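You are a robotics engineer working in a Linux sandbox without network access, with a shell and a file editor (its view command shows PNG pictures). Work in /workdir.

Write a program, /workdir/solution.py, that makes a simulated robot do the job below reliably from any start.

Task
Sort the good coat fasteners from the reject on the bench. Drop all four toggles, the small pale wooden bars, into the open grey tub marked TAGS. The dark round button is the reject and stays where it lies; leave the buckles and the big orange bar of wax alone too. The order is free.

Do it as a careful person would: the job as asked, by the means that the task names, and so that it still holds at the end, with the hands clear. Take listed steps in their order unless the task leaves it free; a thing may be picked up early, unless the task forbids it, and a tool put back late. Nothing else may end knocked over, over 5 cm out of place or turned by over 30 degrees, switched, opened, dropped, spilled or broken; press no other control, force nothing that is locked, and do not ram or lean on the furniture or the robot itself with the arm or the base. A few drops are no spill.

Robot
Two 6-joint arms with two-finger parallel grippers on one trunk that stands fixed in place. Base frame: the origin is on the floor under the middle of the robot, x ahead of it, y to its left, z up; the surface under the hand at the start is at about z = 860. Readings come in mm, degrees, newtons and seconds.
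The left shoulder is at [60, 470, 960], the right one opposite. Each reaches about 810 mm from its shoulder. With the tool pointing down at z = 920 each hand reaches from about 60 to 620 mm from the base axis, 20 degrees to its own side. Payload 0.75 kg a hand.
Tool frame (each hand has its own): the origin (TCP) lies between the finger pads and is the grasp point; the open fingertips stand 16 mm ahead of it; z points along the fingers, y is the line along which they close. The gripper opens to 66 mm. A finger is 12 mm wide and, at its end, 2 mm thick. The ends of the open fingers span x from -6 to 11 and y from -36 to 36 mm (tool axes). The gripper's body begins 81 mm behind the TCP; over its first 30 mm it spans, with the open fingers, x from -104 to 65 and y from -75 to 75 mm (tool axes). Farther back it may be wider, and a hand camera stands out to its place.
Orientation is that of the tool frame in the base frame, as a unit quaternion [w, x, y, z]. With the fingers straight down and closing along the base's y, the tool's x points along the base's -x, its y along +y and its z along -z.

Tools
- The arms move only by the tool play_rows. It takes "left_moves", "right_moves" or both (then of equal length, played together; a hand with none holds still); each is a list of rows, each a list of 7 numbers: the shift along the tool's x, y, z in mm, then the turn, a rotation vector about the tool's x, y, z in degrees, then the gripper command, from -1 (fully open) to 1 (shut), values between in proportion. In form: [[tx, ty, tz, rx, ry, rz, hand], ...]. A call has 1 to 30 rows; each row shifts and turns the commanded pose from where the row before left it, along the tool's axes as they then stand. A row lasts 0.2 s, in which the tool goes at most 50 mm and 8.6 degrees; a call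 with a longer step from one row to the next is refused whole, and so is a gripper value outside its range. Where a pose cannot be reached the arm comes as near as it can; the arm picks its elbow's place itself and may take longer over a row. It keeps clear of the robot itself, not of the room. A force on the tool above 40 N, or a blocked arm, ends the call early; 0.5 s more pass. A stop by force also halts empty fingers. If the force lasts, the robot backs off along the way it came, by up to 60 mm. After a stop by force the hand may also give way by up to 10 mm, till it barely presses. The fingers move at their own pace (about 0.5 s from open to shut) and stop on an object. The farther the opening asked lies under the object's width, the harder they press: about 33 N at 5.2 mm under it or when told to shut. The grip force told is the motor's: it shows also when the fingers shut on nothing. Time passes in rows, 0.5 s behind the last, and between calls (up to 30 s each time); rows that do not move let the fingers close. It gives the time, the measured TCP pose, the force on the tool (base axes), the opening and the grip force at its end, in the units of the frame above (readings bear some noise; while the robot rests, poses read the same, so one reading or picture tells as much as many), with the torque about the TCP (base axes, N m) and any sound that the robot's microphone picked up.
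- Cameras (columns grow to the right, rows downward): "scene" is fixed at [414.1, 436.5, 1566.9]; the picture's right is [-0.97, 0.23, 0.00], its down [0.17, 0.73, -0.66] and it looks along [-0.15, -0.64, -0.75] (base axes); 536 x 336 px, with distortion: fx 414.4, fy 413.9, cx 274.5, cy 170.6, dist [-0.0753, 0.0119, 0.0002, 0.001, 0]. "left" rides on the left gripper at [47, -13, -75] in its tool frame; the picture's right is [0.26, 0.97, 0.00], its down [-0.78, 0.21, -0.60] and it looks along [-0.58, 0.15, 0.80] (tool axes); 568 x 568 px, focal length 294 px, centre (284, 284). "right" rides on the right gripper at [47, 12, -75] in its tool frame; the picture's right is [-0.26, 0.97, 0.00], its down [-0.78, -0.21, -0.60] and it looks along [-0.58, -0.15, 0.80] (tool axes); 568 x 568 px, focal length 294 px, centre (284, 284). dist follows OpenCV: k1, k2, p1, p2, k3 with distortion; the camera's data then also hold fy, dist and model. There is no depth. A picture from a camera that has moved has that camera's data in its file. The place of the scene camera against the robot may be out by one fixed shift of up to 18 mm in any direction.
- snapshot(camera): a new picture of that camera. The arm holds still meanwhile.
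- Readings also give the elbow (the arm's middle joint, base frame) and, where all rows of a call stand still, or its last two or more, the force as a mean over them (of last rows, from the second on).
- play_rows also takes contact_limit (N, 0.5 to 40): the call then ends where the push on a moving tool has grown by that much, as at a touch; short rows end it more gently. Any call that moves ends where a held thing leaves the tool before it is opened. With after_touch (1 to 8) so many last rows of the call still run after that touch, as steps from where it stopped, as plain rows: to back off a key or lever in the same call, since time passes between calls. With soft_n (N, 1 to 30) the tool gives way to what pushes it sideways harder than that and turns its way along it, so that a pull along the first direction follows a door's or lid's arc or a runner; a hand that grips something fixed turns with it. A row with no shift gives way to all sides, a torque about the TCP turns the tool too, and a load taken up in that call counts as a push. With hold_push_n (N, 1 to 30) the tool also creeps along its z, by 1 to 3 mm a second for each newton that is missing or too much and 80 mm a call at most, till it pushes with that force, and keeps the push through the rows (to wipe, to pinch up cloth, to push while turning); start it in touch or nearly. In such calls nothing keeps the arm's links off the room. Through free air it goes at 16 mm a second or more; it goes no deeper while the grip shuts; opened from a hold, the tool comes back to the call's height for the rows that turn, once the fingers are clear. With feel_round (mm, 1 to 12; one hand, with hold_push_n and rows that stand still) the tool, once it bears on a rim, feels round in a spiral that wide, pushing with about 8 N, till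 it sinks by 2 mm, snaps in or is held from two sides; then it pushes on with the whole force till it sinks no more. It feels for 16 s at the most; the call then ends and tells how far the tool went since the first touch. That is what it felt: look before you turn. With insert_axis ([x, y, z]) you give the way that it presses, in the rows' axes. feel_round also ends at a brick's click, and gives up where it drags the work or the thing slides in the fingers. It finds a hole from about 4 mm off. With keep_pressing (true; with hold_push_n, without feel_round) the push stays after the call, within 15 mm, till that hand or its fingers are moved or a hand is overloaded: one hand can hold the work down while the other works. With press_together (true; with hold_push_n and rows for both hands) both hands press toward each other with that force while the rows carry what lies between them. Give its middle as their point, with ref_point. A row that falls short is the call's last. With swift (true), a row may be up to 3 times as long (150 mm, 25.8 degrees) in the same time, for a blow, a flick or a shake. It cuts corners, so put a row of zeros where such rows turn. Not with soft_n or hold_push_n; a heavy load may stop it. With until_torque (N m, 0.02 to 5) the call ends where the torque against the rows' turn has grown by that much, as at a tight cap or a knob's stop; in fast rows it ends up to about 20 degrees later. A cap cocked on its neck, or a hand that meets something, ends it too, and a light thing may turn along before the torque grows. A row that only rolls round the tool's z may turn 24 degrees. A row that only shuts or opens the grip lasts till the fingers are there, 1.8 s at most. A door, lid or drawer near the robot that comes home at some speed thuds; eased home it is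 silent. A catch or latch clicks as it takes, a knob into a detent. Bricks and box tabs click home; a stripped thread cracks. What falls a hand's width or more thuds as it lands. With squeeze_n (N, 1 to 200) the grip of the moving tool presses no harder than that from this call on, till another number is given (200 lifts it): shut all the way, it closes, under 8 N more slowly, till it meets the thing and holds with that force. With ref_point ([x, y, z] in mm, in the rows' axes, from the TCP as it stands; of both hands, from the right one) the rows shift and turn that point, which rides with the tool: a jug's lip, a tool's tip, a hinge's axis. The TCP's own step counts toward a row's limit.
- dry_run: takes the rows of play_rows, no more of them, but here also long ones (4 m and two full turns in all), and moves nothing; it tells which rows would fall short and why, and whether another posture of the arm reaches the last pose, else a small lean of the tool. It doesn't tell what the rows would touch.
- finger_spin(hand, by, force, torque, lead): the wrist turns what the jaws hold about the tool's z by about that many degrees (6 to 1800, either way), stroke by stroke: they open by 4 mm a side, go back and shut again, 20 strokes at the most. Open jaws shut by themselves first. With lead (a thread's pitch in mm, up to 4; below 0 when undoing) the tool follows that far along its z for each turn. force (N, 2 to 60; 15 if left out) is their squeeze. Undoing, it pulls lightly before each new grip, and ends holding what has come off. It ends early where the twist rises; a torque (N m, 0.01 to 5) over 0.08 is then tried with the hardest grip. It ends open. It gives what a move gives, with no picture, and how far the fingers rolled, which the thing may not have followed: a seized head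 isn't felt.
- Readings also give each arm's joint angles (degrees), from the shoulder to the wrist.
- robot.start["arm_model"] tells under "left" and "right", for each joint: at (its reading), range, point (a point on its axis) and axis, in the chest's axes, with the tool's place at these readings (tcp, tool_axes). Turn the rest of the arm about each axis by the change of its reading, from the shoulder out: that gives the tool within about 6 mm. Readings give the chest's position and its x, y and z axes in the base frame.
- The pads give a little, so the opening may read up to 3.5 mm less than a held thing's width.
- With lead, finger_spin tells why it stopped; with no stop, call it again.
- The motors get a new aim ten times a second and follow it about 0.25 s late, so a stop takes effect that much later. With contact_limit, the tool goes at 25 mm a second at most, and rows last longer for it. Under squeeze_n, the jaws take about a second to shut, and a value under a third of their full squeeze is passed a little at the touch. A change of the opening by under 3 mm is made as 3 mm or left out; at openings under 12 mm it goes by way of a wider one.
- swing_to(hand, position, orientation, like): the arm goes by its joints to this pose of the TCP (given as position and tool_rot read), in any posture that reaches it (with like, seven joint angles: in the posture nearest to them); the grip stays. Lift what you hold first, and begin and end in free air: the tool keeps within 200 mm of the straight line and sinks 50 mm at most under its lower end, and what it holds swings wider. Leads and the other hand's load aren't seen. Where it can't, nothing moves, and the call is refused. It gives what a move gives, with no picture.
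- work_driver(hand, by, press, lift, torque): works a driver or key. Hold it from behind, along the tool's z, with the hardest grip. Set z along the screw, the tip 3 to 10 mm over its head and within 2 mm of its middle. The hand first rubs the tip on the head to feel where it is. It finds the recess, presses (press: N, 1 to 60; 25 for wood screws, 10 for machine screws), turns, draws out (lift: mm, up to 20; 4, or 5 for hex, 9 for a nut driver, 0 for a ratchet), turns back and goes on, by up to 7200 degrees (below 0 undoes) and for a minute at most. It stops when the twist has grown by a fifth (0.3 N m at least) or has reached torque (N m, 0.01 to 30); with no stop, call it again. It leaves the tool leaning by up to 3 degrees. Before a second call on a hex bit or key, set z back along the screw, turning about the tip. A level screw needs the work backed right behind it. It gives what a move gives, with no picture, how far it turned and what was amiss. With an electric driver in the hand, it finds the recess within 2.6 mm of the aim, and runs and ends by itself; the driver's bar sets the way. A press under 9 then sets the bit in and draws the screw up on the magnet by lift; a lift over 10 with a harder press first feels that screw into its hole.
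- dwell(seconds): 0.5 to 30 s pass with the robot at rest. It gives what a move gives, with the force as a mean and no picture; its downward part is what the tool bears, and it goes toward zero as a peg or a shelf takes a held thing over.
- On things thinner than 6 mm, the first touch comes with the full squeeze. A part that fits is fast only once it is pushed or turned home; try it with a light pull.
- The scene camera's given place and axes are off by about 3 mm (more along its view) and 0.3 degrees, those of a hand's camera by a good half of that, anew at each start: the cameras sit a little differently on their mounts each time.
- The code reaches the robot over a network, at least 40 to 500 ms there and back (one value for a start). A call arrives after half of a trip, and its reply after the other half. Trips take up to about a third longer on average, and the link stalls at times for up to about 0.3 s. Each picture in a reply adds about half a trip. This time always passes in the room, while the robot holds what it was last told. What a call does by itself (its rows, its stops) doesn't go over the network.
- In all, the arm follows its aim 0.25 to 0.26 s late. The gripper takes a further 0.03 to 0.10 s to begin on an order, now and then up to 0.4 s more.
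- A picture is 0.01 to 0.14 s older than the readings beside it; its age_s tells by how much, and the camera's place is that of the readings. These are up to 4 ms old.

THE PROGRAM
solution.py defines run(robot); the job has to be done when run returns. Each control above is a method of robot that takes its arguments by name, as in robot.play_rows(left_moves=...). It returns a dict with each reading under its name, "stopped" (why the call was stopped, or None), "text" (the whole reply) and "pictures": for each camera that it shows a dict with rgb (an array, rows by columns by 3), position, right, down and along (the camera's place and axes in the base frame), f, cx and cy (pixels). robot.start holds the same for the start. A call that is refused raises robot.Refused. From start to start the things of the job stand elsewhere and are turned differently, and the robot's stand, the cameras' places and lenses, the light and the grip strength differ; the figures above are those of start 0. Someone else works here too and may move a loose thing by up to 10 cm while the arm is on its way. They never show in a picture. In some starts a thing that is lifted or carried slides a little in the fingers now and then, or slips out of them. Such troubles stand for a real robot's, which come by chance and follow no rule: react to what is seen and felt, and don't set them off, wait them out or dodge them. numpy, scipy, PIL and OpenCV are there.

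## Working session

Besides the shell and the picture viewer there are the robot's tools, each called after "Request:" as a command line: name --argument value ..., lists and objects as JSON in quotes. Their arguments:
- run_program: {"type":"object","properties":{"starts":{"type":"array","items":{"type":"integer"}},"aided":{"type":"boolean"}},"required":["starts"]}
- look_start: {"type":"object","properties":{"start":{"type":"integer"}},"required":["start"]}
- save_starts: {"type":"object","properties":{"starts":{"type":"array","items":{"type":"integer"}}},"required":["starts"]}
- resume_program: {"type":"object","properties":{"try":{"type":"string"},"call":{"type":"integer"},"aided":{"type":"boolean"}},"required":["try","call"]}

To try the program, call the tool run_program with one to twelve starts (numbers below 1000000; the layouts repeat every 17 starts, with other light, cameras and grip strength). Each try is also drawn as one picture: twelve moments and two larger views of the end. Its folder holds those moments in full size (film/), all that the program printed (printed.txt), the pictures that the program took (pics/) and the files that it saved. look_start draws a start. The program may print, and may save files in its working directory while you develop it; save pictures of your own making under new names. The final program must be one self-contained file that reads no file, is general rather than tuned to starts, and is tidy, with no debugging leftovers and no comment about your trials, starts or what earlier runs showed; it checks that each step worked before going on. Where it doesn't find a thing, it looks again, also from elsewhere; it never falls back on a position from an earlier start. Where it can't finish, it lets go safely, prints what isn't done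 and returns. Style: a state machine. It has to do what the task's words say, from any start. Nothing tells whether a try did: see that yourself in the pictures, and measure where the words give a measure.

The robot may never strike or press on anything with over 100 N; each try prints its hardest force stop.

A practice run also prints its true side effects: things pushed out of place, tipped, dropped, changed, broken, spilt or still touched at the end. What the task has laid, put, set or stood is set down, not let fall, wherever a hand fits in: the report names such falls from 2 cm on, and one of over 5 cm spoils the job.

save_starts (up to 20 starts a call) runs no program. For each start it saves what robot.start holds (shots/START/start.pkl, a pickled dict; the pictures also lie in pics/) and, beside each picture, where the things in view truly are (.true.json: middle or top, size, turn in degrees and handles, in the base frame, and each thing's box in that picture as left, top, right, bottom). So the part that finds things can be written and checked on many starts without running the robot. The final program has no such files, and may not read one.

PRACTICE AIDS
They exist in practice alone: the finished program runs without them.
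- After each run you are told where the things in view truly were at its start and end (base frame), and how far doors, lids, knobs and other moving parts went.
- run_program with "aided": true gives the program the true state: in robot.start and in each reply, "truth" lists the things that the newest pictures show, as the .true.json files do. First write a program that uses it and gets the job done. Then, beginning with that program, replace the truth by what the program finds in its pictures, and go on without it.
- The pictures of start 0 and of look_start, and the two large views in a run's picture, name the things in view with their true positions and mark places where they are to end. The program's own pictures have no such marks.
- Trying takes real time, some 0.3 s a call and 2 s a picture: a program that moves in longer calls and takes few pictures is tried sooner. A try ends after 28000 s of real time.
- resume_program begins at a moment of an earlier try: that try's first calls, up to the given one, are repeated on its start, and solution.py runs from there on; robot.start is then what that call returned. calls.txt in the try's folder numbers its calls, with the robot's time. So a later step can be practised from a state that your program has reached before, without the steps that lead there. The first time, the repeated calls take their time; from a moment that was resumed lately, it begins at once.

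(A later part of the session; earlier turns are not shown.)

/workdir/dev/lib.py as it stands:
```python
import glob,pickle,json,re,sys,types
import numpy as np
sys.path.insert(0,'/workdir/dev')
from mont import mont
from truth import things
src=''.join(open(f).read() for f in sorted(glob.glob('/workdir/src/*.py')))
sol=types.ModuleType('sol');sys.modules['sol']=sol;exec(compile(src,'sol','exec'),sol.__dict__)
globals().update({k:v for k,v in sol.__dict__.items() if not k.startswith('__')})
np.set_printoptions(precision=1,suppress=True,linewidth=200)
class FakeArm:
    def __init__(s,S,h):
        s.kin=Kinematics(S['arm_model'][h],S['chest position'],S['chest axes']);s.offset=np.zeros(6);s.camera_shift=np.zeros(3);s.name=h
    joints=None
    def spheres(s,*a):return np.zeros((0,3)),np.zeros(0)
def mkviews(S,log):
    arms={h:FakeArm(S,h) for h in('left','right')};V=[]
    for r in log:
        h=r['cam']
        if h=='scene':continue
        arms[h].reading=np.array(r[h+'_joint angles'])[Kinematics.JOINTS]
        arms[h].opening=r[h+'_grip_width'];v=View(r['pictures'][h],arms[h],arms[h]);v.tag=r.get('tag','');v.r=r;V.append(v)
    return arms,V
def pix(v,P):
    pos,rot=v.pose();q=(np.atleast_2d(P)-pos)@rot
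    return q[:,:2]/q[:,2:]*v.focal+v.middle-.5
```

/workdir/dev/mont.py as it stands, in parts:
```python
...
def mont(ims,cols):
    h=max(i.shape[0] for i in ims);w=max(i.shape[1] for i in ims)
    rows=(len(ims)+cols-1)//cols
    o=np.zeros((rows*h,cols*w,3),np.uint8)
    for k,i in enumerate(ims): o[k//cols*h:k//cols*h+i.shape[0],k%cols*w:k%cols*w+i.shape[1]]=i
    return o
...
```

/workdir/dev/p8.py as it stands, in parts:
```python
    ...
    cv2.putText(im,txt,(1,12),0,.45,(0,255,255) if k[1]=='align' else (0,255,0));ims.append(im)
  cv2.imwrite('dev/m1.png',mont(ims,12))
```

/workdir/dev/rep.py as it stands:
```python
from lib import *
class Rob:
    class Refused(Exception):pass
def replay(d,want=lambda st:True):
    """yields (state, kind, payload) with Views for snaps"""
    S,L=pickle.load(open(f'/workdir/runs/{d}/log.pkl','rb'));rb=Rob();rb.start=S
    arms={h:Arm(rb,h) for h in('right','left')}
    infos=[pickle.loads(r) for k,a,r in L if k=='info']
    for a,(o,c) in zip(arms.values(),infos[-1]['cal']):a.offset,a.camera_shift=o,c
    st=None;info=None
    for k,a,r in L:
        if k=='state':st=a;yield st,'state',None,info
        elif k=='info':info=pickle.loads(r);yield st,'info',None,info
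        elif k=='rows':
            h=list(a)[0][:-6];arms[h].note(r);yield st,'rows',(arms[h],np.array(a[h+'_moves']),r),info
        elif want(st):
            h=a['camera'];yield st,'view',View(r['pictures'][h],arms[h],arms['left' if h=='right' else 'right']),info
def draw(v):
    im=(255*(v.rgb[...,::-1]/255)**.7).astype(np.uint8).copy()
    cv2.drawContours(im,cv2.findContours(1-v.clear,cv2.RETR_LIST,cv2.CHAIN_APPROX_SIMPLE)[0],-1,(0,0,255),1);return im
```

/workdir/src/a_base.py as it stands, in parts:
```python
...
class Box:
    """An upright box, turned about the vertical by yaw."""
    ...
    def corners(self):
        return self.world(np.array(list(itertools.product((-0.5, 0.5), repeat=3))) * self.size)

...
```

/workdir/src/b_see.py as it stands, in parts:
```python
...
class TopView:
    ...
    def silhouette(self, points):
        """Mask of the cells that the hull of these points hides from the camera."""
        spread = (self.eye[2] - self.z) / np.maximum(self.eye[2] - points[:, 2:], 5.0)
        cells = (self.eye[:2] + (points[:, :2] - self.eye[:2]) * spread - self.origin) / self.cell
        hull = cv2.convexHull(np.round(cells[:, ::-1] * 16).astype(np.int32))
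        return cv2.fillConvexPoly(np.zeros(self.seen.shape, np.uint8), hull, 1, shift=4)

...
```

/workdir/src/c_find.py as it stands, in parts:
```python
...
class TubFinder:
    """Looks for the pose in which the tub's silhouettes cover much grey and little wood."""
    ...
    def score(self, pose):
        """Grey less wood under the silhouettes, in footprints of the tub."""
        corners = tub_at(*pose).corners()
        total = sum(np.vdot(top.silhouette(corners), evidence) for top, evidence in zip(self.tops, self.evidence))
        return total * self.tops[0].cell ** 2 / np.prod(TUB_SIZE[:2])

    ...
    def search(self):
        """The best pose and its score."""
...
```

Request:
run_program --starts '[18,20,21,22,23,26]'

```text
start 18: the program ran to its end; ended at 366 s after 175 calls; force stops 0; side effects: none; picture: runs/007_start18/film.png
truly, at the start (base frame, mm): toggle middle [409.0, -191.0, 865.0], turned 22.0 degrees; tag tub middle [506.0, 53.0, 890.0], turned 176.0 degrees; toggle middle [382.0, -142.0, 865.0], turned 141.0 degrees; toggle middle [511.0, 207.0, 865.0], turned 149.0 degrees; toggle middle [378.0, 2.0, 865.0], turned 140.0 degrees; shoe polisher start key middle [558.0, -160.0, 1020.0], slid to -0.0 (shut 0.0, open 2.0); shoe polisher stop key middle [558.0, -220.0, 1020.0], slid to -0.0 (shut 0.0, open 2.0); coat button middle [420.0, -274.0, 863.0], turned -90.0 degrees; belt buckle middle [371.0, 270.0, 864.0], turned -90.0 degrees; bar of shoe wax middle [400.0, -404.0, 875.0], turned -6.0 degrees; belt buckle middle [371.0, 380.0, 864.0], turned -90.0 degrees; shoe polisher brush middle [640.0, -370.0, 995.0], turned to 0.0 degrees (shut 0.0, open 360.0); ultrasonic cleaner timer dial middle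 [505.0, 420.0, 907.0], turned to 0.0 degrees (shut 0.0, open 70.0)
truly, at the end (base frame, mm): toggle middle [506.0, 72.0, 869.0], turned 8.0 degrees; tag tub middle [501.0, 46.0, 890.0], turned 176.0 degrees; toggle middle [501.0, 88.0, 870.0], turned 178.0 degrees; toggle middle [518.0, 43.0, 869.0], turned 100.0 degrees; toggle middle [492.0, 26.0, 869.0], turned -18.0 degrees; belt buckle middle [371.0, 270.0, 864.0], turned -90.0 degrees; belt buckle middle [371.0, 380.0, 864.0], turned -90.0 degrees; bar of shoe wax middle [400.0, -404.0, 875.0], turned -6.0 degrees; coat button middle [420.0, -274.0, 863.0], turned -90.0 degrees; ultrasonic cleaner power switch middle [506.0, 355.0, 907.0], slid to -0.0 (shut 0.0, open 16.0); shoe polisher stop key middle [558.0, -220.0, 1020.0], slid to -0.0 (shut 0.0, open 2.0); ultrasonic cleaner timer dial middle [505.0, 420.0, 907.0], turned to 0.0 degrees (shut 0.0, open 70.0); shoe polisher start key middle [558.0, -160.0, 1020.0], slid to -0.0 (shut 0.0, open 2.0); shoe polisher brush middle [640.0, -370.0, 995.0], turned to 0.0 degrees (shut 0.0, open 360.0); ultrasonic cleaner lid middle [625.0, 450.0, 977.0], turned to -0.0 degrees (shut 0.0, open 100.0); leather shoe middle [480.0, -618.0, 906.0], turned -90.0 degrees
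truly, parts that move: shoe polisher start key slides from 0 (shut) to 2 (open) mm: -0 at the start, -0 to -0 on the way, -0 at the end; shoe polisher stop key slides from 0 (shut) to 2 (open) mm: -0 at the start, -0 to -0 on the way, -0 at the end; shoe polisher brush turns from 0 (shut) to 360 (open) degrees: 0 at the start, 0 to 0 on the way, 0 at the end; ultrasonic cleaner timer dial turns from 0 (shut) to 70 (open) degrees: 0 at the start, 0 to 0 on the way, 0 at the end; ultrasonic cleaner lid turns from 0 (shut) to 100 (open) degrees: -0 at the start, -0 to -0 on the way, -0 at the end; ultrasonic cleaner power switch slides from 0 (shut) to 16 (open) mm: -0 at the start, -0 to -0 on the way, -0 at the end; ultrasonic cleaner start key slides from 0 (shut) to 2 (open) mm: -0 at the start, -0 to -0 on the way, -0 at the end; shoe care bench wax drawer slides from 0 (shut) to 300 (open) mm: 0 at the start, 0 to 0 on the way, 0 at the end
All four toggles are in the tub.
surv(4) appr(l [513, 209] o38 c3 l0) gras(z1.2 w10.8) carr(h17 l20) insp(1) appr(l [381, 3] o38 c10 l7) gras(z1.4 w10.8) carr(h17 l20) insp(2) appr(r [385, -141] o38 c2 l0) gras(z1.4 w10.8) carr(h45 l39) insp(3) appr(r [412, -189] o38 c3 l0) gras(z0.9 w10.8) carr(h45 l40) insp(4) fini() t=365.5

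start 20: the program ran to its end; ended at 352 s after 168 calls; force stops 0; side effects: none; picture: runs/007_start20/film.png
truly, at the start (base frame, mm): toggle middle [446.0, -129.0, 865.0], turned -68.0 degrees; tag tub middle [458.0, -5.0, 890.0], turned 81.0 degrees; toggle middle [356.0, -153.0, 865.0], turned 74.0 degrees; toggle middle [414.0, 222.0, 865.0], turned 81.0 degrees; toggle middle [353.0, 29.0, 865.0], turned -176.0 degrees; shoe polisher start key middle [558.0, -110.0, 1020.0], slid to -0.0 (shut 0.0, open 2.0); shoe polisher stop key middle [558.0, -170.0, 1020.0], slid to -0.0 (shut 0.0, open 2.0); coat button middle [420.0, -232.0, 863.0], turned -90.0 degrees; belt buckle middle [371.0, 320.0, 864.0], turned -90.0 degrees; bar of shoe wax middle [400.0, -362.0, 875.0], turned -6.0 degrees; belt buckle middle [371.0, 430.0, 864.0], turned -90.0 degrees; shoe polisher brush middle [640.0, -320.0, 995.0], turned to 0.0 degrees (shut 0.0, open 360.0)
truly, at the end (base frame, mm): toggle middle [494.0, 3.0, 876.0], turned -64.0 degrees; tag tub middle [458.0, -5.0, 890.0], turned 81.0 degrees; toggle middle [434.0, 34.0, 869.0], turned 81.0 degrees; toggle middle [479.0, 0.0, 869.0], turned 77.0 degrees; toggle middle [455.0, -38.0, 869.0], turned 159.0 degrees; belt buckle middle [371.0, 320.0, 864.0], turned -90.0 degrees; bar of shoe wax middle [400.0, -362.0, 875.0], turned -6.0 degrees; belt buckle middle [371.0, 430.0, 864.0], turned -90.0 degrees; coat button middle [420.0, -232.0, 863.0], turned -90.0 degrees; ultrasonic cleaner power switch middle [506.0, 405.0, 907.0], slid to -0.0 (shut 0.0, open 16.0); shoe polisher stop key middle [558.0, -170.0, 1020.0], slid to -0.0 (shut 0.0, open 2.0); ultrasonic cleaner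 timer dial middle [505.0, 470.0, 907.0], turned to 0.0 degrees (shut 0.0, open 70.0); shoe polisher start key middle [558.0, -110.0, 1020.0], slid to -0.0 (shut 0.0, open 2.0); shoe polisher brush middle [640.0, -320.0, 995.0], turned to 0.0 degrees (shut 0.0, open 360.0); leather shoe middle [480.0, -568.0, 906.0], turned -90.0 degrees; ultrasonic cleaner start key middle [514.0, 560.0, 893.0], slid to -0.0 (shut 0.0, open 2.0)
truly, parts that move: shoe polisher start key slides from 0 (shut) to 2 (open) mm: -0 at the start, -0 to -0 on the way, -0 at the end; shoe polisher stop key slides from 0 (shut) to 2 (open) mm: -0 at the start, -0 to -0 on the way, -0 at the end; shoe polisher brush turns from 0 (shut) to 360 (open) degrees: 0 at the start, 0 to 0 on the way, 0 at the end; ultrasonic cleaner timer dial turns from 0 (shut) to 70 (open) degrees: 0 at the start, 0 to 0 on the way, 0 at the end; ultrasonic cleaner start key slides from 0 (shut) to 2 (open) mm: -0 at the start, -0 to -0 on the way, -0 at the end; ultrasonic cleaner lid turns from 0 (shut) to 100 (open) degrees: -0 at the start, -0 to -0 on the way, -0 at the end; ultrasonic cleaner power switch slides from 0 (shut) to 16 (open) mm: -0 at the start, -0 to -0 on the way, -0 at the end; shoe care bench wax drawer slides from 0 (shut) to 300 (open) mm: 0 at the start, 0 to 0 on the way, 0 at the end
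All four toggles are in the tub.
surv(4) appr(l [410, 219] o38 c0 l0) gras(z1.4 w10.9) carr(h17 l20) insp(1) appr(l [349, 28] o38 c4 l0) gras(z0.9 w10.9) carr(h17 l20) insp(2) appr(r [350, -153] o38 c1 l0) gras(z1.4 w10.9) carr(h30 l20) insp(3) appr(r [440, -129] o38 c7 l0) gras(z1.8 w10.8) carr(h30 l20) insp(4) fini() t=352.2

start 21: the program ran to its end; ended at 1540 s after 846 calls; force stops 0; side effects: none; picture: runs/007_start21/film.png
truly, at the start (base frame, mm): toggle middle [278.0, -131.0, 865.0], turned 59.0 degrees; tag tub middle [363.0, 10.0, 890.0], turned 13.0 degrees; toggle middle [226.0, -43.0, 865.0], turned 132.0 degrees; toggle middle [325.0, 226.0, 865.0], turned 120.0 degrees; toggle middle [362.0, 112.0, 865.0], turned -92.0 degrees; shoe polisher start key middle [458.0, -110.0, 1020.0], slid to -0.0 (shut 0.0, open 2.0); shoe polisher stop key middle [458.0, -170.0, 1020.0], slid to -0.0 (shut 0.0, open 2.0); belt buckle middle [271.0, 320.0, 864.0], turned -90.0 degrees; coat button middle [320.0, -227.0, 863.0], turned -90.0 degrees; ultrasonic cleaner power switch middle [405.0, 405.0, 907.0], slid to -0.0 (shut 0.0, open 16.0); belt buckle middle [271.0, 430.0, 864.0], turned -90.0 degrees; ultrasonic cleaner timer dial middle [405.0, 470.0, 907.0], turned to 0.0 degrees (shut 0.0, open 70.0); bar of shoe wax middle [300.0, -357.0, 875.0], turned -6.0 degrees; shoe polisher brush middle [540.0, -320.0, 995.0], turned to 0.0 degrees (shut 0.0, open 360.0); ultrasonic cleaner lid middle [525.0, 500.0, 977.0], turned to -0.0 degrees (shut 0.0, open 100.0); ultrasonic cleaner start key middle [413.0, 560.0, 893.0], slid to -0.0 (shut 0.0, open 2.0)
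truly, at the end (base frame, mm): toggle middle [394.0, 32.0, 869.0], turned 97.0 degrees; tag tub middle [363.0, 10.0, 890.0], turned 13.0 degrees; toggle middle [354.0, 4.0, 869.0], turned 122.0 degrees; toggle middle [268.0, 122.0, 865.0], turned 179.0 degrees; toggle middle [362.0, 112.0, 865.0], turned -92.0 degrees; bar of shoe wax middle [300.0, -357.0, 875.0], turned -6.0 degrees; shoe polisher stop key middle [458.0, -170.0, 1020.0], slid to -0.0 (shut 0.0, open 2.0); belt buckle middle [275.0, 319.0, 864.0], turned -91.0 degrees; ultrasonic cleaner power switch middle [405.0, 405.0, 907.0], slid to -0.0 (shut 0.0, open 16.0); coat button middle [320.0, -227.0, 863.0], turned -90.0 degrees; belt buckle middle [271.0, 430.0, 864.0], turned -90.0 degrees; ultrasonic cleaner timer dial middle [405.0, 470.0, 907.0], turned to 0.0 degrees (shut 0.0, open 70.0); shoe polisher brush middle [540.0, -320.0, 995.0], turned to 0.0 degrees (shut 0.0, open 360.0); shoe polisher start key middle [458.0, -110.0, 1020.0], slid to -0.0 (shut 0.0, open 2.0); ultrasonic cleaner lid middle [525.0, 500.0, 977.0], turned to -0.0 degrees (shut 0.0, open 100.0); ultrasonic cleaner start key middle [413.0, 560.0, 893.0], slid to -0.0 (shut 0.0, open 2.0)
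truly, parts that move: shoe polisher start key slides from 0 (shut) to 2 (open) mm: -0 at the start, -0 to -0 on the way, -0 at the end; shoe polisher stop key slides from 0 (shut) to 2 (open) mm: -0 at the start, -0 to -0 on the way, -0 at the end; ultrasonic cleaner power switch slides from 0 (shut) to 16 (open) mm: -0 at the start, -0 to -0 on the way, -0 at the end; ultrasonic cleaner timer dial turns from 0 (shut) to 70 (open) degrees: 0 at the start, 0 to 0 on the way, 0 at the end; shoe polisher brush turns from 0 (shut) to 360 (open) degrees: 0 at the start, 0 to 0 on the way, 0 at the end; ultrasonic cleaner lid turns from 0 (shut) to 100 (open) degrees: -0 at the start, -0 to -0 on the way, -0 at the end; ultrasonic cleaner start key slides from 0 (shut) to 2 (open) mm: -0 at the start, -0 to -0 on the way, -0 at the end; shoe care bench brushes drawer slides from 0 (shut) to 300 (open) mm: 0 at the start, 0 to 0 on the way, 0 at the end
The tub is not where it was.
GRASP: the fingers shut to 26 mm, which is no toggle
ALIGN: the tub is not where it was
ALIGN: the tub is not where it was
ALIGN: the tub is not where it was
ALIGN: the tub is not where it was
ALIGN: the tub is not where it was
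ALIGN: the tub is not where it was
ALIGN: the tub is not where it was
ALIGN: the tub is not where it was
ALIGN: the tub is not where it was
ALIGN: the tub is not where it was
ALIGN: the tub is not where it was
ALIGN: the tub is not where it was
ALIGN: the tub is not where it was
ALIGN: the tub is not where it was
Not done: 2 of 4 toggles were seen in the tub, 2 on the bench.
surv(4) appr(r [223, -41] o38 c0 l0) gras(z2.9 w10.8) carr(h17 l9) insp(1) appr(r [276, -127] o38 c3 l0) gras(z1.5 w10.9) carr(h17 l20) insp(2) appr(l [318, 228] o38 c1 l0) gras(z1.4 w10.8) carr(h17 l9) set_() surv(3) appr(l [258, 313] o38 c0 l0) gras(z-8.2 w38.1) reco() surv(2) appr(l [262, 124] o38 c2 l0) reco() surv(2) appr(l [262, 123] o38 c2 l0) reco() surv(2) appr(l [262, 123] o38 c2 l0) reco() surv(2) appr(l [262, 123] o38 c2 l0) reco() surv(2) appr(l [262, 123] o38 c2 l0) reco() surv(2) appr(l [262, 123] o38 c2 l0) reco() surv(2) appr(l [262, 123] o38 c2 l0) reco() surv(2) appr(l [262, 123] o38 c2 l0) reco() surv(3) appr(l [262, 123] o38 c2 l0) reco() surv(2) appr(l [262, 123] o38 c2 l0) reco() surv(2) appr(l [262, 123] o38 c2 l0) reco() surv(2) appr(l [262, 123] o38 c2 l0) reco() surv(2) appr(l [262, 123] o38 c2 l0) reco() surv(2) appr(l [262, 124] o38 c2 l0) reco() surv(2) fini() t=1539.5

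start 22: the program ran to its end; ended at 307 s after 177 calls; force stops 0; side effects: none; picture: runs/007_start22/film.png
truly, at the start (base frame, mm): toggle middle [355.0, -131.0, 865.0], turned 106.0 degrees; tag tub middle [516.0, 2.0, 890.0], turned -103.0 degrees; toggle middle [406.0, -201.0, 865.0], turned 11.0 degrees; toggle middle [405.0, 147.0, 865.0], turned -3.0 degrees; toggle middle [323.0, 24.0, 865.0], turned 58.0 degrees; shoe polisher stop key middle [558.0, -220.0, 1020.0], slid to -0.0 (shut 0.0, open 2.0); shoe polisher start key middle [558.0, -160.0, 1020.0], slid to -0.0 (shut 0.0, open 2.0); coat button middle [420.0, -260.0, 863.0], turned -90.0 degrees; belt buckle middle [371.0, 270.0, 864.0], turned -90.0 degrees; bar of shoe wax middle [400.0, -390.0, 875.0], turned -6.0 degrees; belt buckle middle [371.0, 380.0, 864.0], turned -90.0 degrees; shoe polisher brush middle [640.0, -370.0, 995.0], turned to 0.0 degrees (shut 0.0, open 360.0)
truly, at the end (base frame, mm): toggle middle [519.0, 14.0, 869.0], turned 170.0 degrees; tag tub middle [516.0, 2.0, 890.0], turned -103.0 degrees; toggle middle [549.0, 9.0, 875.0], turned -11.0 degrees; toggle middle [516.0, -31.0, 869.0], turned -16.0 degrees; toggle middle [534.0, -13.0, 869.0], turned -22.0 degrees; belt buckle middle [371.0, 270.0, 864.0], turned -90.0 degrees; belt buckle middle [371.0, 380.0, 864.0], turned -90.0 degrees; bar of shoe wax middle [400.0, -390.0, 875.0], turned -6.0 degrees; coat button middle [420.0, -260.0, 863.0], turned -90.0 degrees; shoe polisher stop key middle [558.0, -220.0, 1020.0], slid to -0.0 (shut 0.0, open 2.0); ultrasonic cleaner power switch middle [506.0, 355.0, 907.0], slid to -0.0 (shut 0.0, open 16.0); shoe polisher start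 key middle [558.0, -160.0, 1020.0], slid to -0.0 (shut 0.0, open 2.0); shoe polisher brush middle [640.0, -370.0, 995.0], turned to 0.0 degrees (shut 0.0, open 360.0); ultrasonic cleaner lid middle [625.0, 450.0, 977.0], turned to -0.0 degrees (shut 0.0, open 100.0); leather shoe middle [480.0, -618.0, 906.0], turned -90.0 degrees
truly, parts that move: shoe polisher stop key slides from 0 (shut) to 2 (open) mm: -0 at the start, -0 to -0 on the way, -0 at the end; shoe polisher start key slides from 0 (shut) to 2 (open) mm: -0 at the start, -0 to -0 on the way, -0 at the end; shoe polisher brush turns from 0 (shut) to 360 (open) degrees: 0 at the start, 0 to 0 on the way, 0 at the end; ultrasonic cleaner timer dial turns from 0 (shut) to 70 (open) degrees: 0 at the start, 0 to 0 on the way, 0 at the end; ultrasonic cleaner lid turns from 0 (shut) to 100 (open) degrees: -0 at the start, -0 to -0 on the way, -0 at the end; ultrasonic cleaner power switch slides from 0 (shut) to 16 (open) mm: -0 at the start, -0 to -0 on the way, -0 at the end; ultrasonic cleaner start key slides from 0 (shut) to 2 (open) mm: -0 at the start, -0 to -0 on the way, -0 at the end; shoe care bench brushes drawer slides from 0 (shut) to 300 (open) mm: 0 at the start, 0 to 0 on the way, 0 at the end
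All four toggles are in the tub.
surv(4) appr(r [348, -129] o38 c0 l0) gras(z-1.3 w10.8) carr(h30 l29) insp(1) appr(l [316, 26] o38 c0 l0) gras(z-0.0 w10.8) carr(h30 l30) insp(2) appr(l [398, 147] o38 c4 l0) gras(z-1.4 w10.8) carr(h30 l30) insp(3) appr(r [398, -199] o38 c3 l0) gras(z-0.1 w10.8) carr(h30 l29) insp(4) fini() t=307.1

start 23: the program ran to its end; ended at 303 s after 174 calls; force stops 0; side effects: none; picture: runs/007_start23/film.png
truly, at the start (base frame, mm): toggle middle [391.0, -158.0, 865.0], turned -103.0 degrees; tag tub middle [313.0, 26.0, 890.0], turned -125.0 degrees; toggle middle [296.0, -94.0, 865.0], turned -155.0 degrees; toggle middle [481.0, 64.0, 865.0], turned -160.0 degrees; toggle middle [343.0, 146.0, 865.0], turned -1.0 degrees; shoe polisher start key middle [508.0, -110.0, 1020.0], slid to -0.0 (shut 0.0, open 2.0); shoe polisher stop key middle [508.0, -170.0, 1020.0], slid to -0.0 (shut 0.0, open 2.0); coat button middle [370.0, -245.0, 863.0], turned -90.0 degrees; belt buckle middle [321.0, 320.0, 864.0], turned -90.0 degrees; bar of shoe wax middle [350.0, -375.0, 875.0], turned -6.0 degrees; shoe polisher brush middle [590.0, -320.0, 995.0], turned to 0.0 degrees (shut 0.0, open 360.0); ultrasonic cleaner power switch middle [455.0, 405.0, 907.0], slid to -0.0 (shut 0.0, open 16.0); belt buckle middle [321.0, 430.0, 864.0], turned -90.0 degrees
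truly, at the end (base frame, mm): toggle middle [316.0, 34.0, 869.0], turned -80.0 degrees; tag tub middle [313.0, 26.0, 890.0], turned -125.0 degrees; toggle middle [346.0, 41.0, 869.0], turned 148.0 degrees; toggle middle [306.0, -16.0, 869.0], turned -117.0 degrees; toggle middle [295.0, 0.0, 869.0], turned 59.0 degrees; bar of shoe wax middle [350.0, -375.0, 875.0], turned -6.0 degrees; belt buckle middle [321.0, 320.0, 864.0], turned -90.0 degrees; coat button middle [370.0, -245.0, 863.0], turned -90.0 degrees; belt buckle middle [321.0, 430.0, 864.0], turned -90.0 degrees; shoe polisher stop key middle [508.0, -170.0, 1020.0], slid to -0.0 (shut 0.0, open 2.0); ultrasonic cleaner timer dial middle [455.0, 470.0, 907.0], turned to 0.0 degrees (shut 0.0, open 70.0); shoe polisher start key middle [508.0, -110.0, 1020.0], slid to -0.0 (shut 0.0, open 2.0); shoe polisher brush middle [590.0, -320.0, 995.0], turned to 0.0 degrees (shut 0.0, open 360.0); leather shoe middle [430.0, -568.0, 906.0], turned -90.0 degrees; ultrasonic cleaner lid middle [575.0, 500.0, 977.0], turned to -0.0 degrees (shut 0.0, open 100.0)
truly, parts that move: shoe polisher start key slides from 0 (shut) to 2 (open) mm: -0 at the start, -0 to -0 on the way, -0 at the end; shoe polisher stop key slides from 0 (shut) to 2 (open) mm: -0 at the start, -0 to -0 on the way, -0 at the end; shoe polisher brush turns from 0 (shut) to 360 (open) degrees: 0 at the start, 0 to 0 on the way, 0 at the end; ultrasonic cleaner power switch slides from 0 (shut) to 16 (open) mm: -0 at the start, -0 to -0 on the way, -0 at the end; ultrasonic cleaner lid turns from 0 (shut) to 100 (open) degrees: -0 at the start, -0 to -0 on the way, -0 at the end; shoe care bench brushes drawer slides from 0 (shut) to 300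 (open) mm: 0 at the start, 0 to 0 on the way, 0 at the end; ultrasonic cleaner timer dial turns from 0 (shut) to 70 (open) degrees: 0 at the start, 0 to 0 on the way, 0 at the end; ultrasonic cleaner start key slides from 0 (shut) to 2 (open) mm: -0 at the start, -0 to -0 on the way, -0 at the end
All four toggles are in the tub.
surv(4) appr(r [389, -156] o38 c1 l0) gras(z0.6 w10.8) carr(h17 l9) insp(1) appr(l [342, 146] o38 c22 l22) gras(z3.4 w10.8) carr(h17 l0) insp(2) appr(r [295, -92] o38 c20 l22) gras(z-1.5 w10.8) carr(h17 l9) insp(3) appr(l [479, 65] o38 c42 l11) gras(z0.6 w10.8) carr(h30 l10) insp(4) fini() t=303.0

start 26: the program ran to its end; ended at 349 s after 177 calls; force stops 0; side effects: none; picture: runs/007_start26/film.png
truly, at the start (base frame, mm): toggle middle [370.0, -132.0, 865.0], turned 140.0 degrees; tag tub middle [377.0, 0.0, 890.0], turned -161.0 degrees; toggle middle [270.0, -128.0, 865.0], turned -57.0 degrees; toggle middle [408.0, 141.0, 865.0], turned -18.0 degrees; toggle middle [265.0, 134.0, 865.0], turned -152.0 degrees; belt buckle middle [321.0, 220.0, 864.0], turned -90.0 degrees; shoe polisher start key middle [508.0, -210.0, 1020.0], slid to -0.0 (shut 0.0, open 2.0); coat button middle [370.0, -205.0, 863.0], turned -90.0 degrees; shoe polisher stop key middle [508.0, -270.0, 1020.0], slid to -0.0 (shut 0.0, open 2.0); belt buckle middle [321.0, 330.0, 864.0], turned -90.0 degrees; bar of shoe wax middle [350.0, -335.0, 875.0], turned -6.0 degrees; ultrasonic cleaner power switch middle [456.0, 305.0, 907.0], slid to -0.0 (shut 0.0, open 16.0); ultrasonic cleaner timer dial middle [455.0, 370.0, 907.0], turned to 0.0 degrees (shut 0.0, open 70.0); ultrasonic cleaner lid middle [575.0, 400.0, 977.0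], turned to -0.0 degrees (shut 0.0, open 100.0)
truly, at the end (base frame, mm): toggle middle [346.0, -12.0, 869.0], turned 20.0 degrees; tag tub middle [377.0, 0.0, 890.0], turned -161.0 degrees; toggle middle [387.0, 4.0, 869.0], turned -58.0 degrees; toggle middle [353.0, -31.0, 869.0], turned 10.0 degrees; toggle middle [411.0, 10.0, 874.0], turned -121.0 degrees; shoe polisher stop key middle [508.0, -270.0, 1020.0], slid to -0.0 (shut 0.0, open 2.0); bar of shoe wax middle [350.0, -335.0, 875.0], turned -6.0 degrees; belt buckle middle [321.0, 330.0, 864.0], turned -90.0 degrees; shoe polisher start key middle [508.0, -210.0, 1020.0], slid to -0.0 (shut 0.0, open 2.0); ultrasonic cleaner power switch middle [456.0, 305.0, 907.0], slid to -0.0 (shut 0.0, open 16.0); belt buckle middle [321.0, 220.0, 864.0], turned -90.0 degrees; ultrasonic cleaner timer dial middle [455.0, 370.0, 907.0], turned to 0.0 degrees (shut 0.0, open 70.0); coat button middle [370.0, -205.0, 863.0], turned -90.0 degrees; ultrasonic cleaner lid middle [575.0, 400.0, 977.0], turned to -0.0 degrees (shut 0.0, open 100.0); measuring jug middle [400.0, 670.0, 932.0], turned 110.0 degrees
truly, parts that move: shoe polisher start key slides from 0 (shut) to 2 (open) mm: -0 at the start, -0 to -0 on the way, -0 at the end; shoe polisher stop key slides from 0 (shut) to 2 (open) mm: -0 at the start, -0 to -0 on the way, -0 at the end; ultrasonic cleaner power switch slides from 0 (shut) to 16 (open) mm: -0 at the start, -0 to -0 on the way, -0 at the end; ultrasonic cleaner timer dial turns from 0 (shut) to 70 (open) degrees: 0 at the start, 0 to 0 on the way, 0 at the end; ultrasonic cleaner lid turns from 0 (shut) to 100 (open) degrees: -0 at the start, -0 to -0 on the way, -0 at the end; shoe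 polisher brush turns from 0 (shut) to 360 (open) degrees: 0 at the start, 0 to 0 on the way, 0 at the end; ultrasonic cleaner start key slides from 0 (shut) to 2 (open) mm: -0 at the start, -0 to -0 on the way, -0 at the end; shoe care bench brushes drawer slides from 0 (shut) to 300 (open) mm: 0 at the start, 0 to 0 on the way, 0 at the end
All four toggles are in the tub.
surv(4) appr(r [268, -125] o38 c0 l0) gras(z1.8 w11.1) carr(h17 l9) insp(1) appr(r [367, -128] o38 c1 l0) gras(z1.2 w11.1) carr(h17 l0) insp(2) appr(l [259, 133] o38 c1 l0) gras(z-1.9 w11.1) carr(h30 l9) insp(3) appr(l [403, 143] o38 c4 l0) gras(z-1.4 w11.1) carr(h30 l9) insp(4) fini() t=349.2
```

```bash
cd /workdir; cat > dev/p9.py <<'E'
from rep import *
ims=[];V=[];n=0
for st,k,x,info in replay('007_start21',lambda st:st in('align','carry')):
    if k=='state':V=[]
    if k=='view':V.append(x);i0=info
    if k=='info' and len(V)>=2:
        n+=1
        if n not in (6,8):continue
        tub=Box(**i0['tub']);F=TubFinder(V[:2],206.);T,sc=F.search();print(st,len(V),tub.centre,tub.yaw,T.centre,T.yaw,sc,F.score((*tub.centre[:2],tub.yaw)))
        for v,top in zip(V[:2],F.tops):
            ims.append(cv2.resize(draw(v),(400,400)))
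            o=np.zeros(top.seen.shape+(3,),np.uint8);o[top.seen]=40;o[top.wood]=(60,160,220);o[top.grey]=(200,200,200)
            cv2.drawContours(o,cv2.findContours(top.silhouette(tub.corners()),0,1)[0],-1,(0,0,255),1);ims.append(o)
        if n==8:break
cv2.imwrite('dev/m1.png',mont(ims,4))
E
python dev/p9.py
```

```text
carry 9 [359.8  12.5 890. ] 12.8 [730. 176. 890.] 0.0 0.014285714285714285 0.3161038961038961
align 2 [360.   12.5 890. ] 12.7 [730. 176. 890.] 0.0 0.03766233766233766 0.13220779220779222
```

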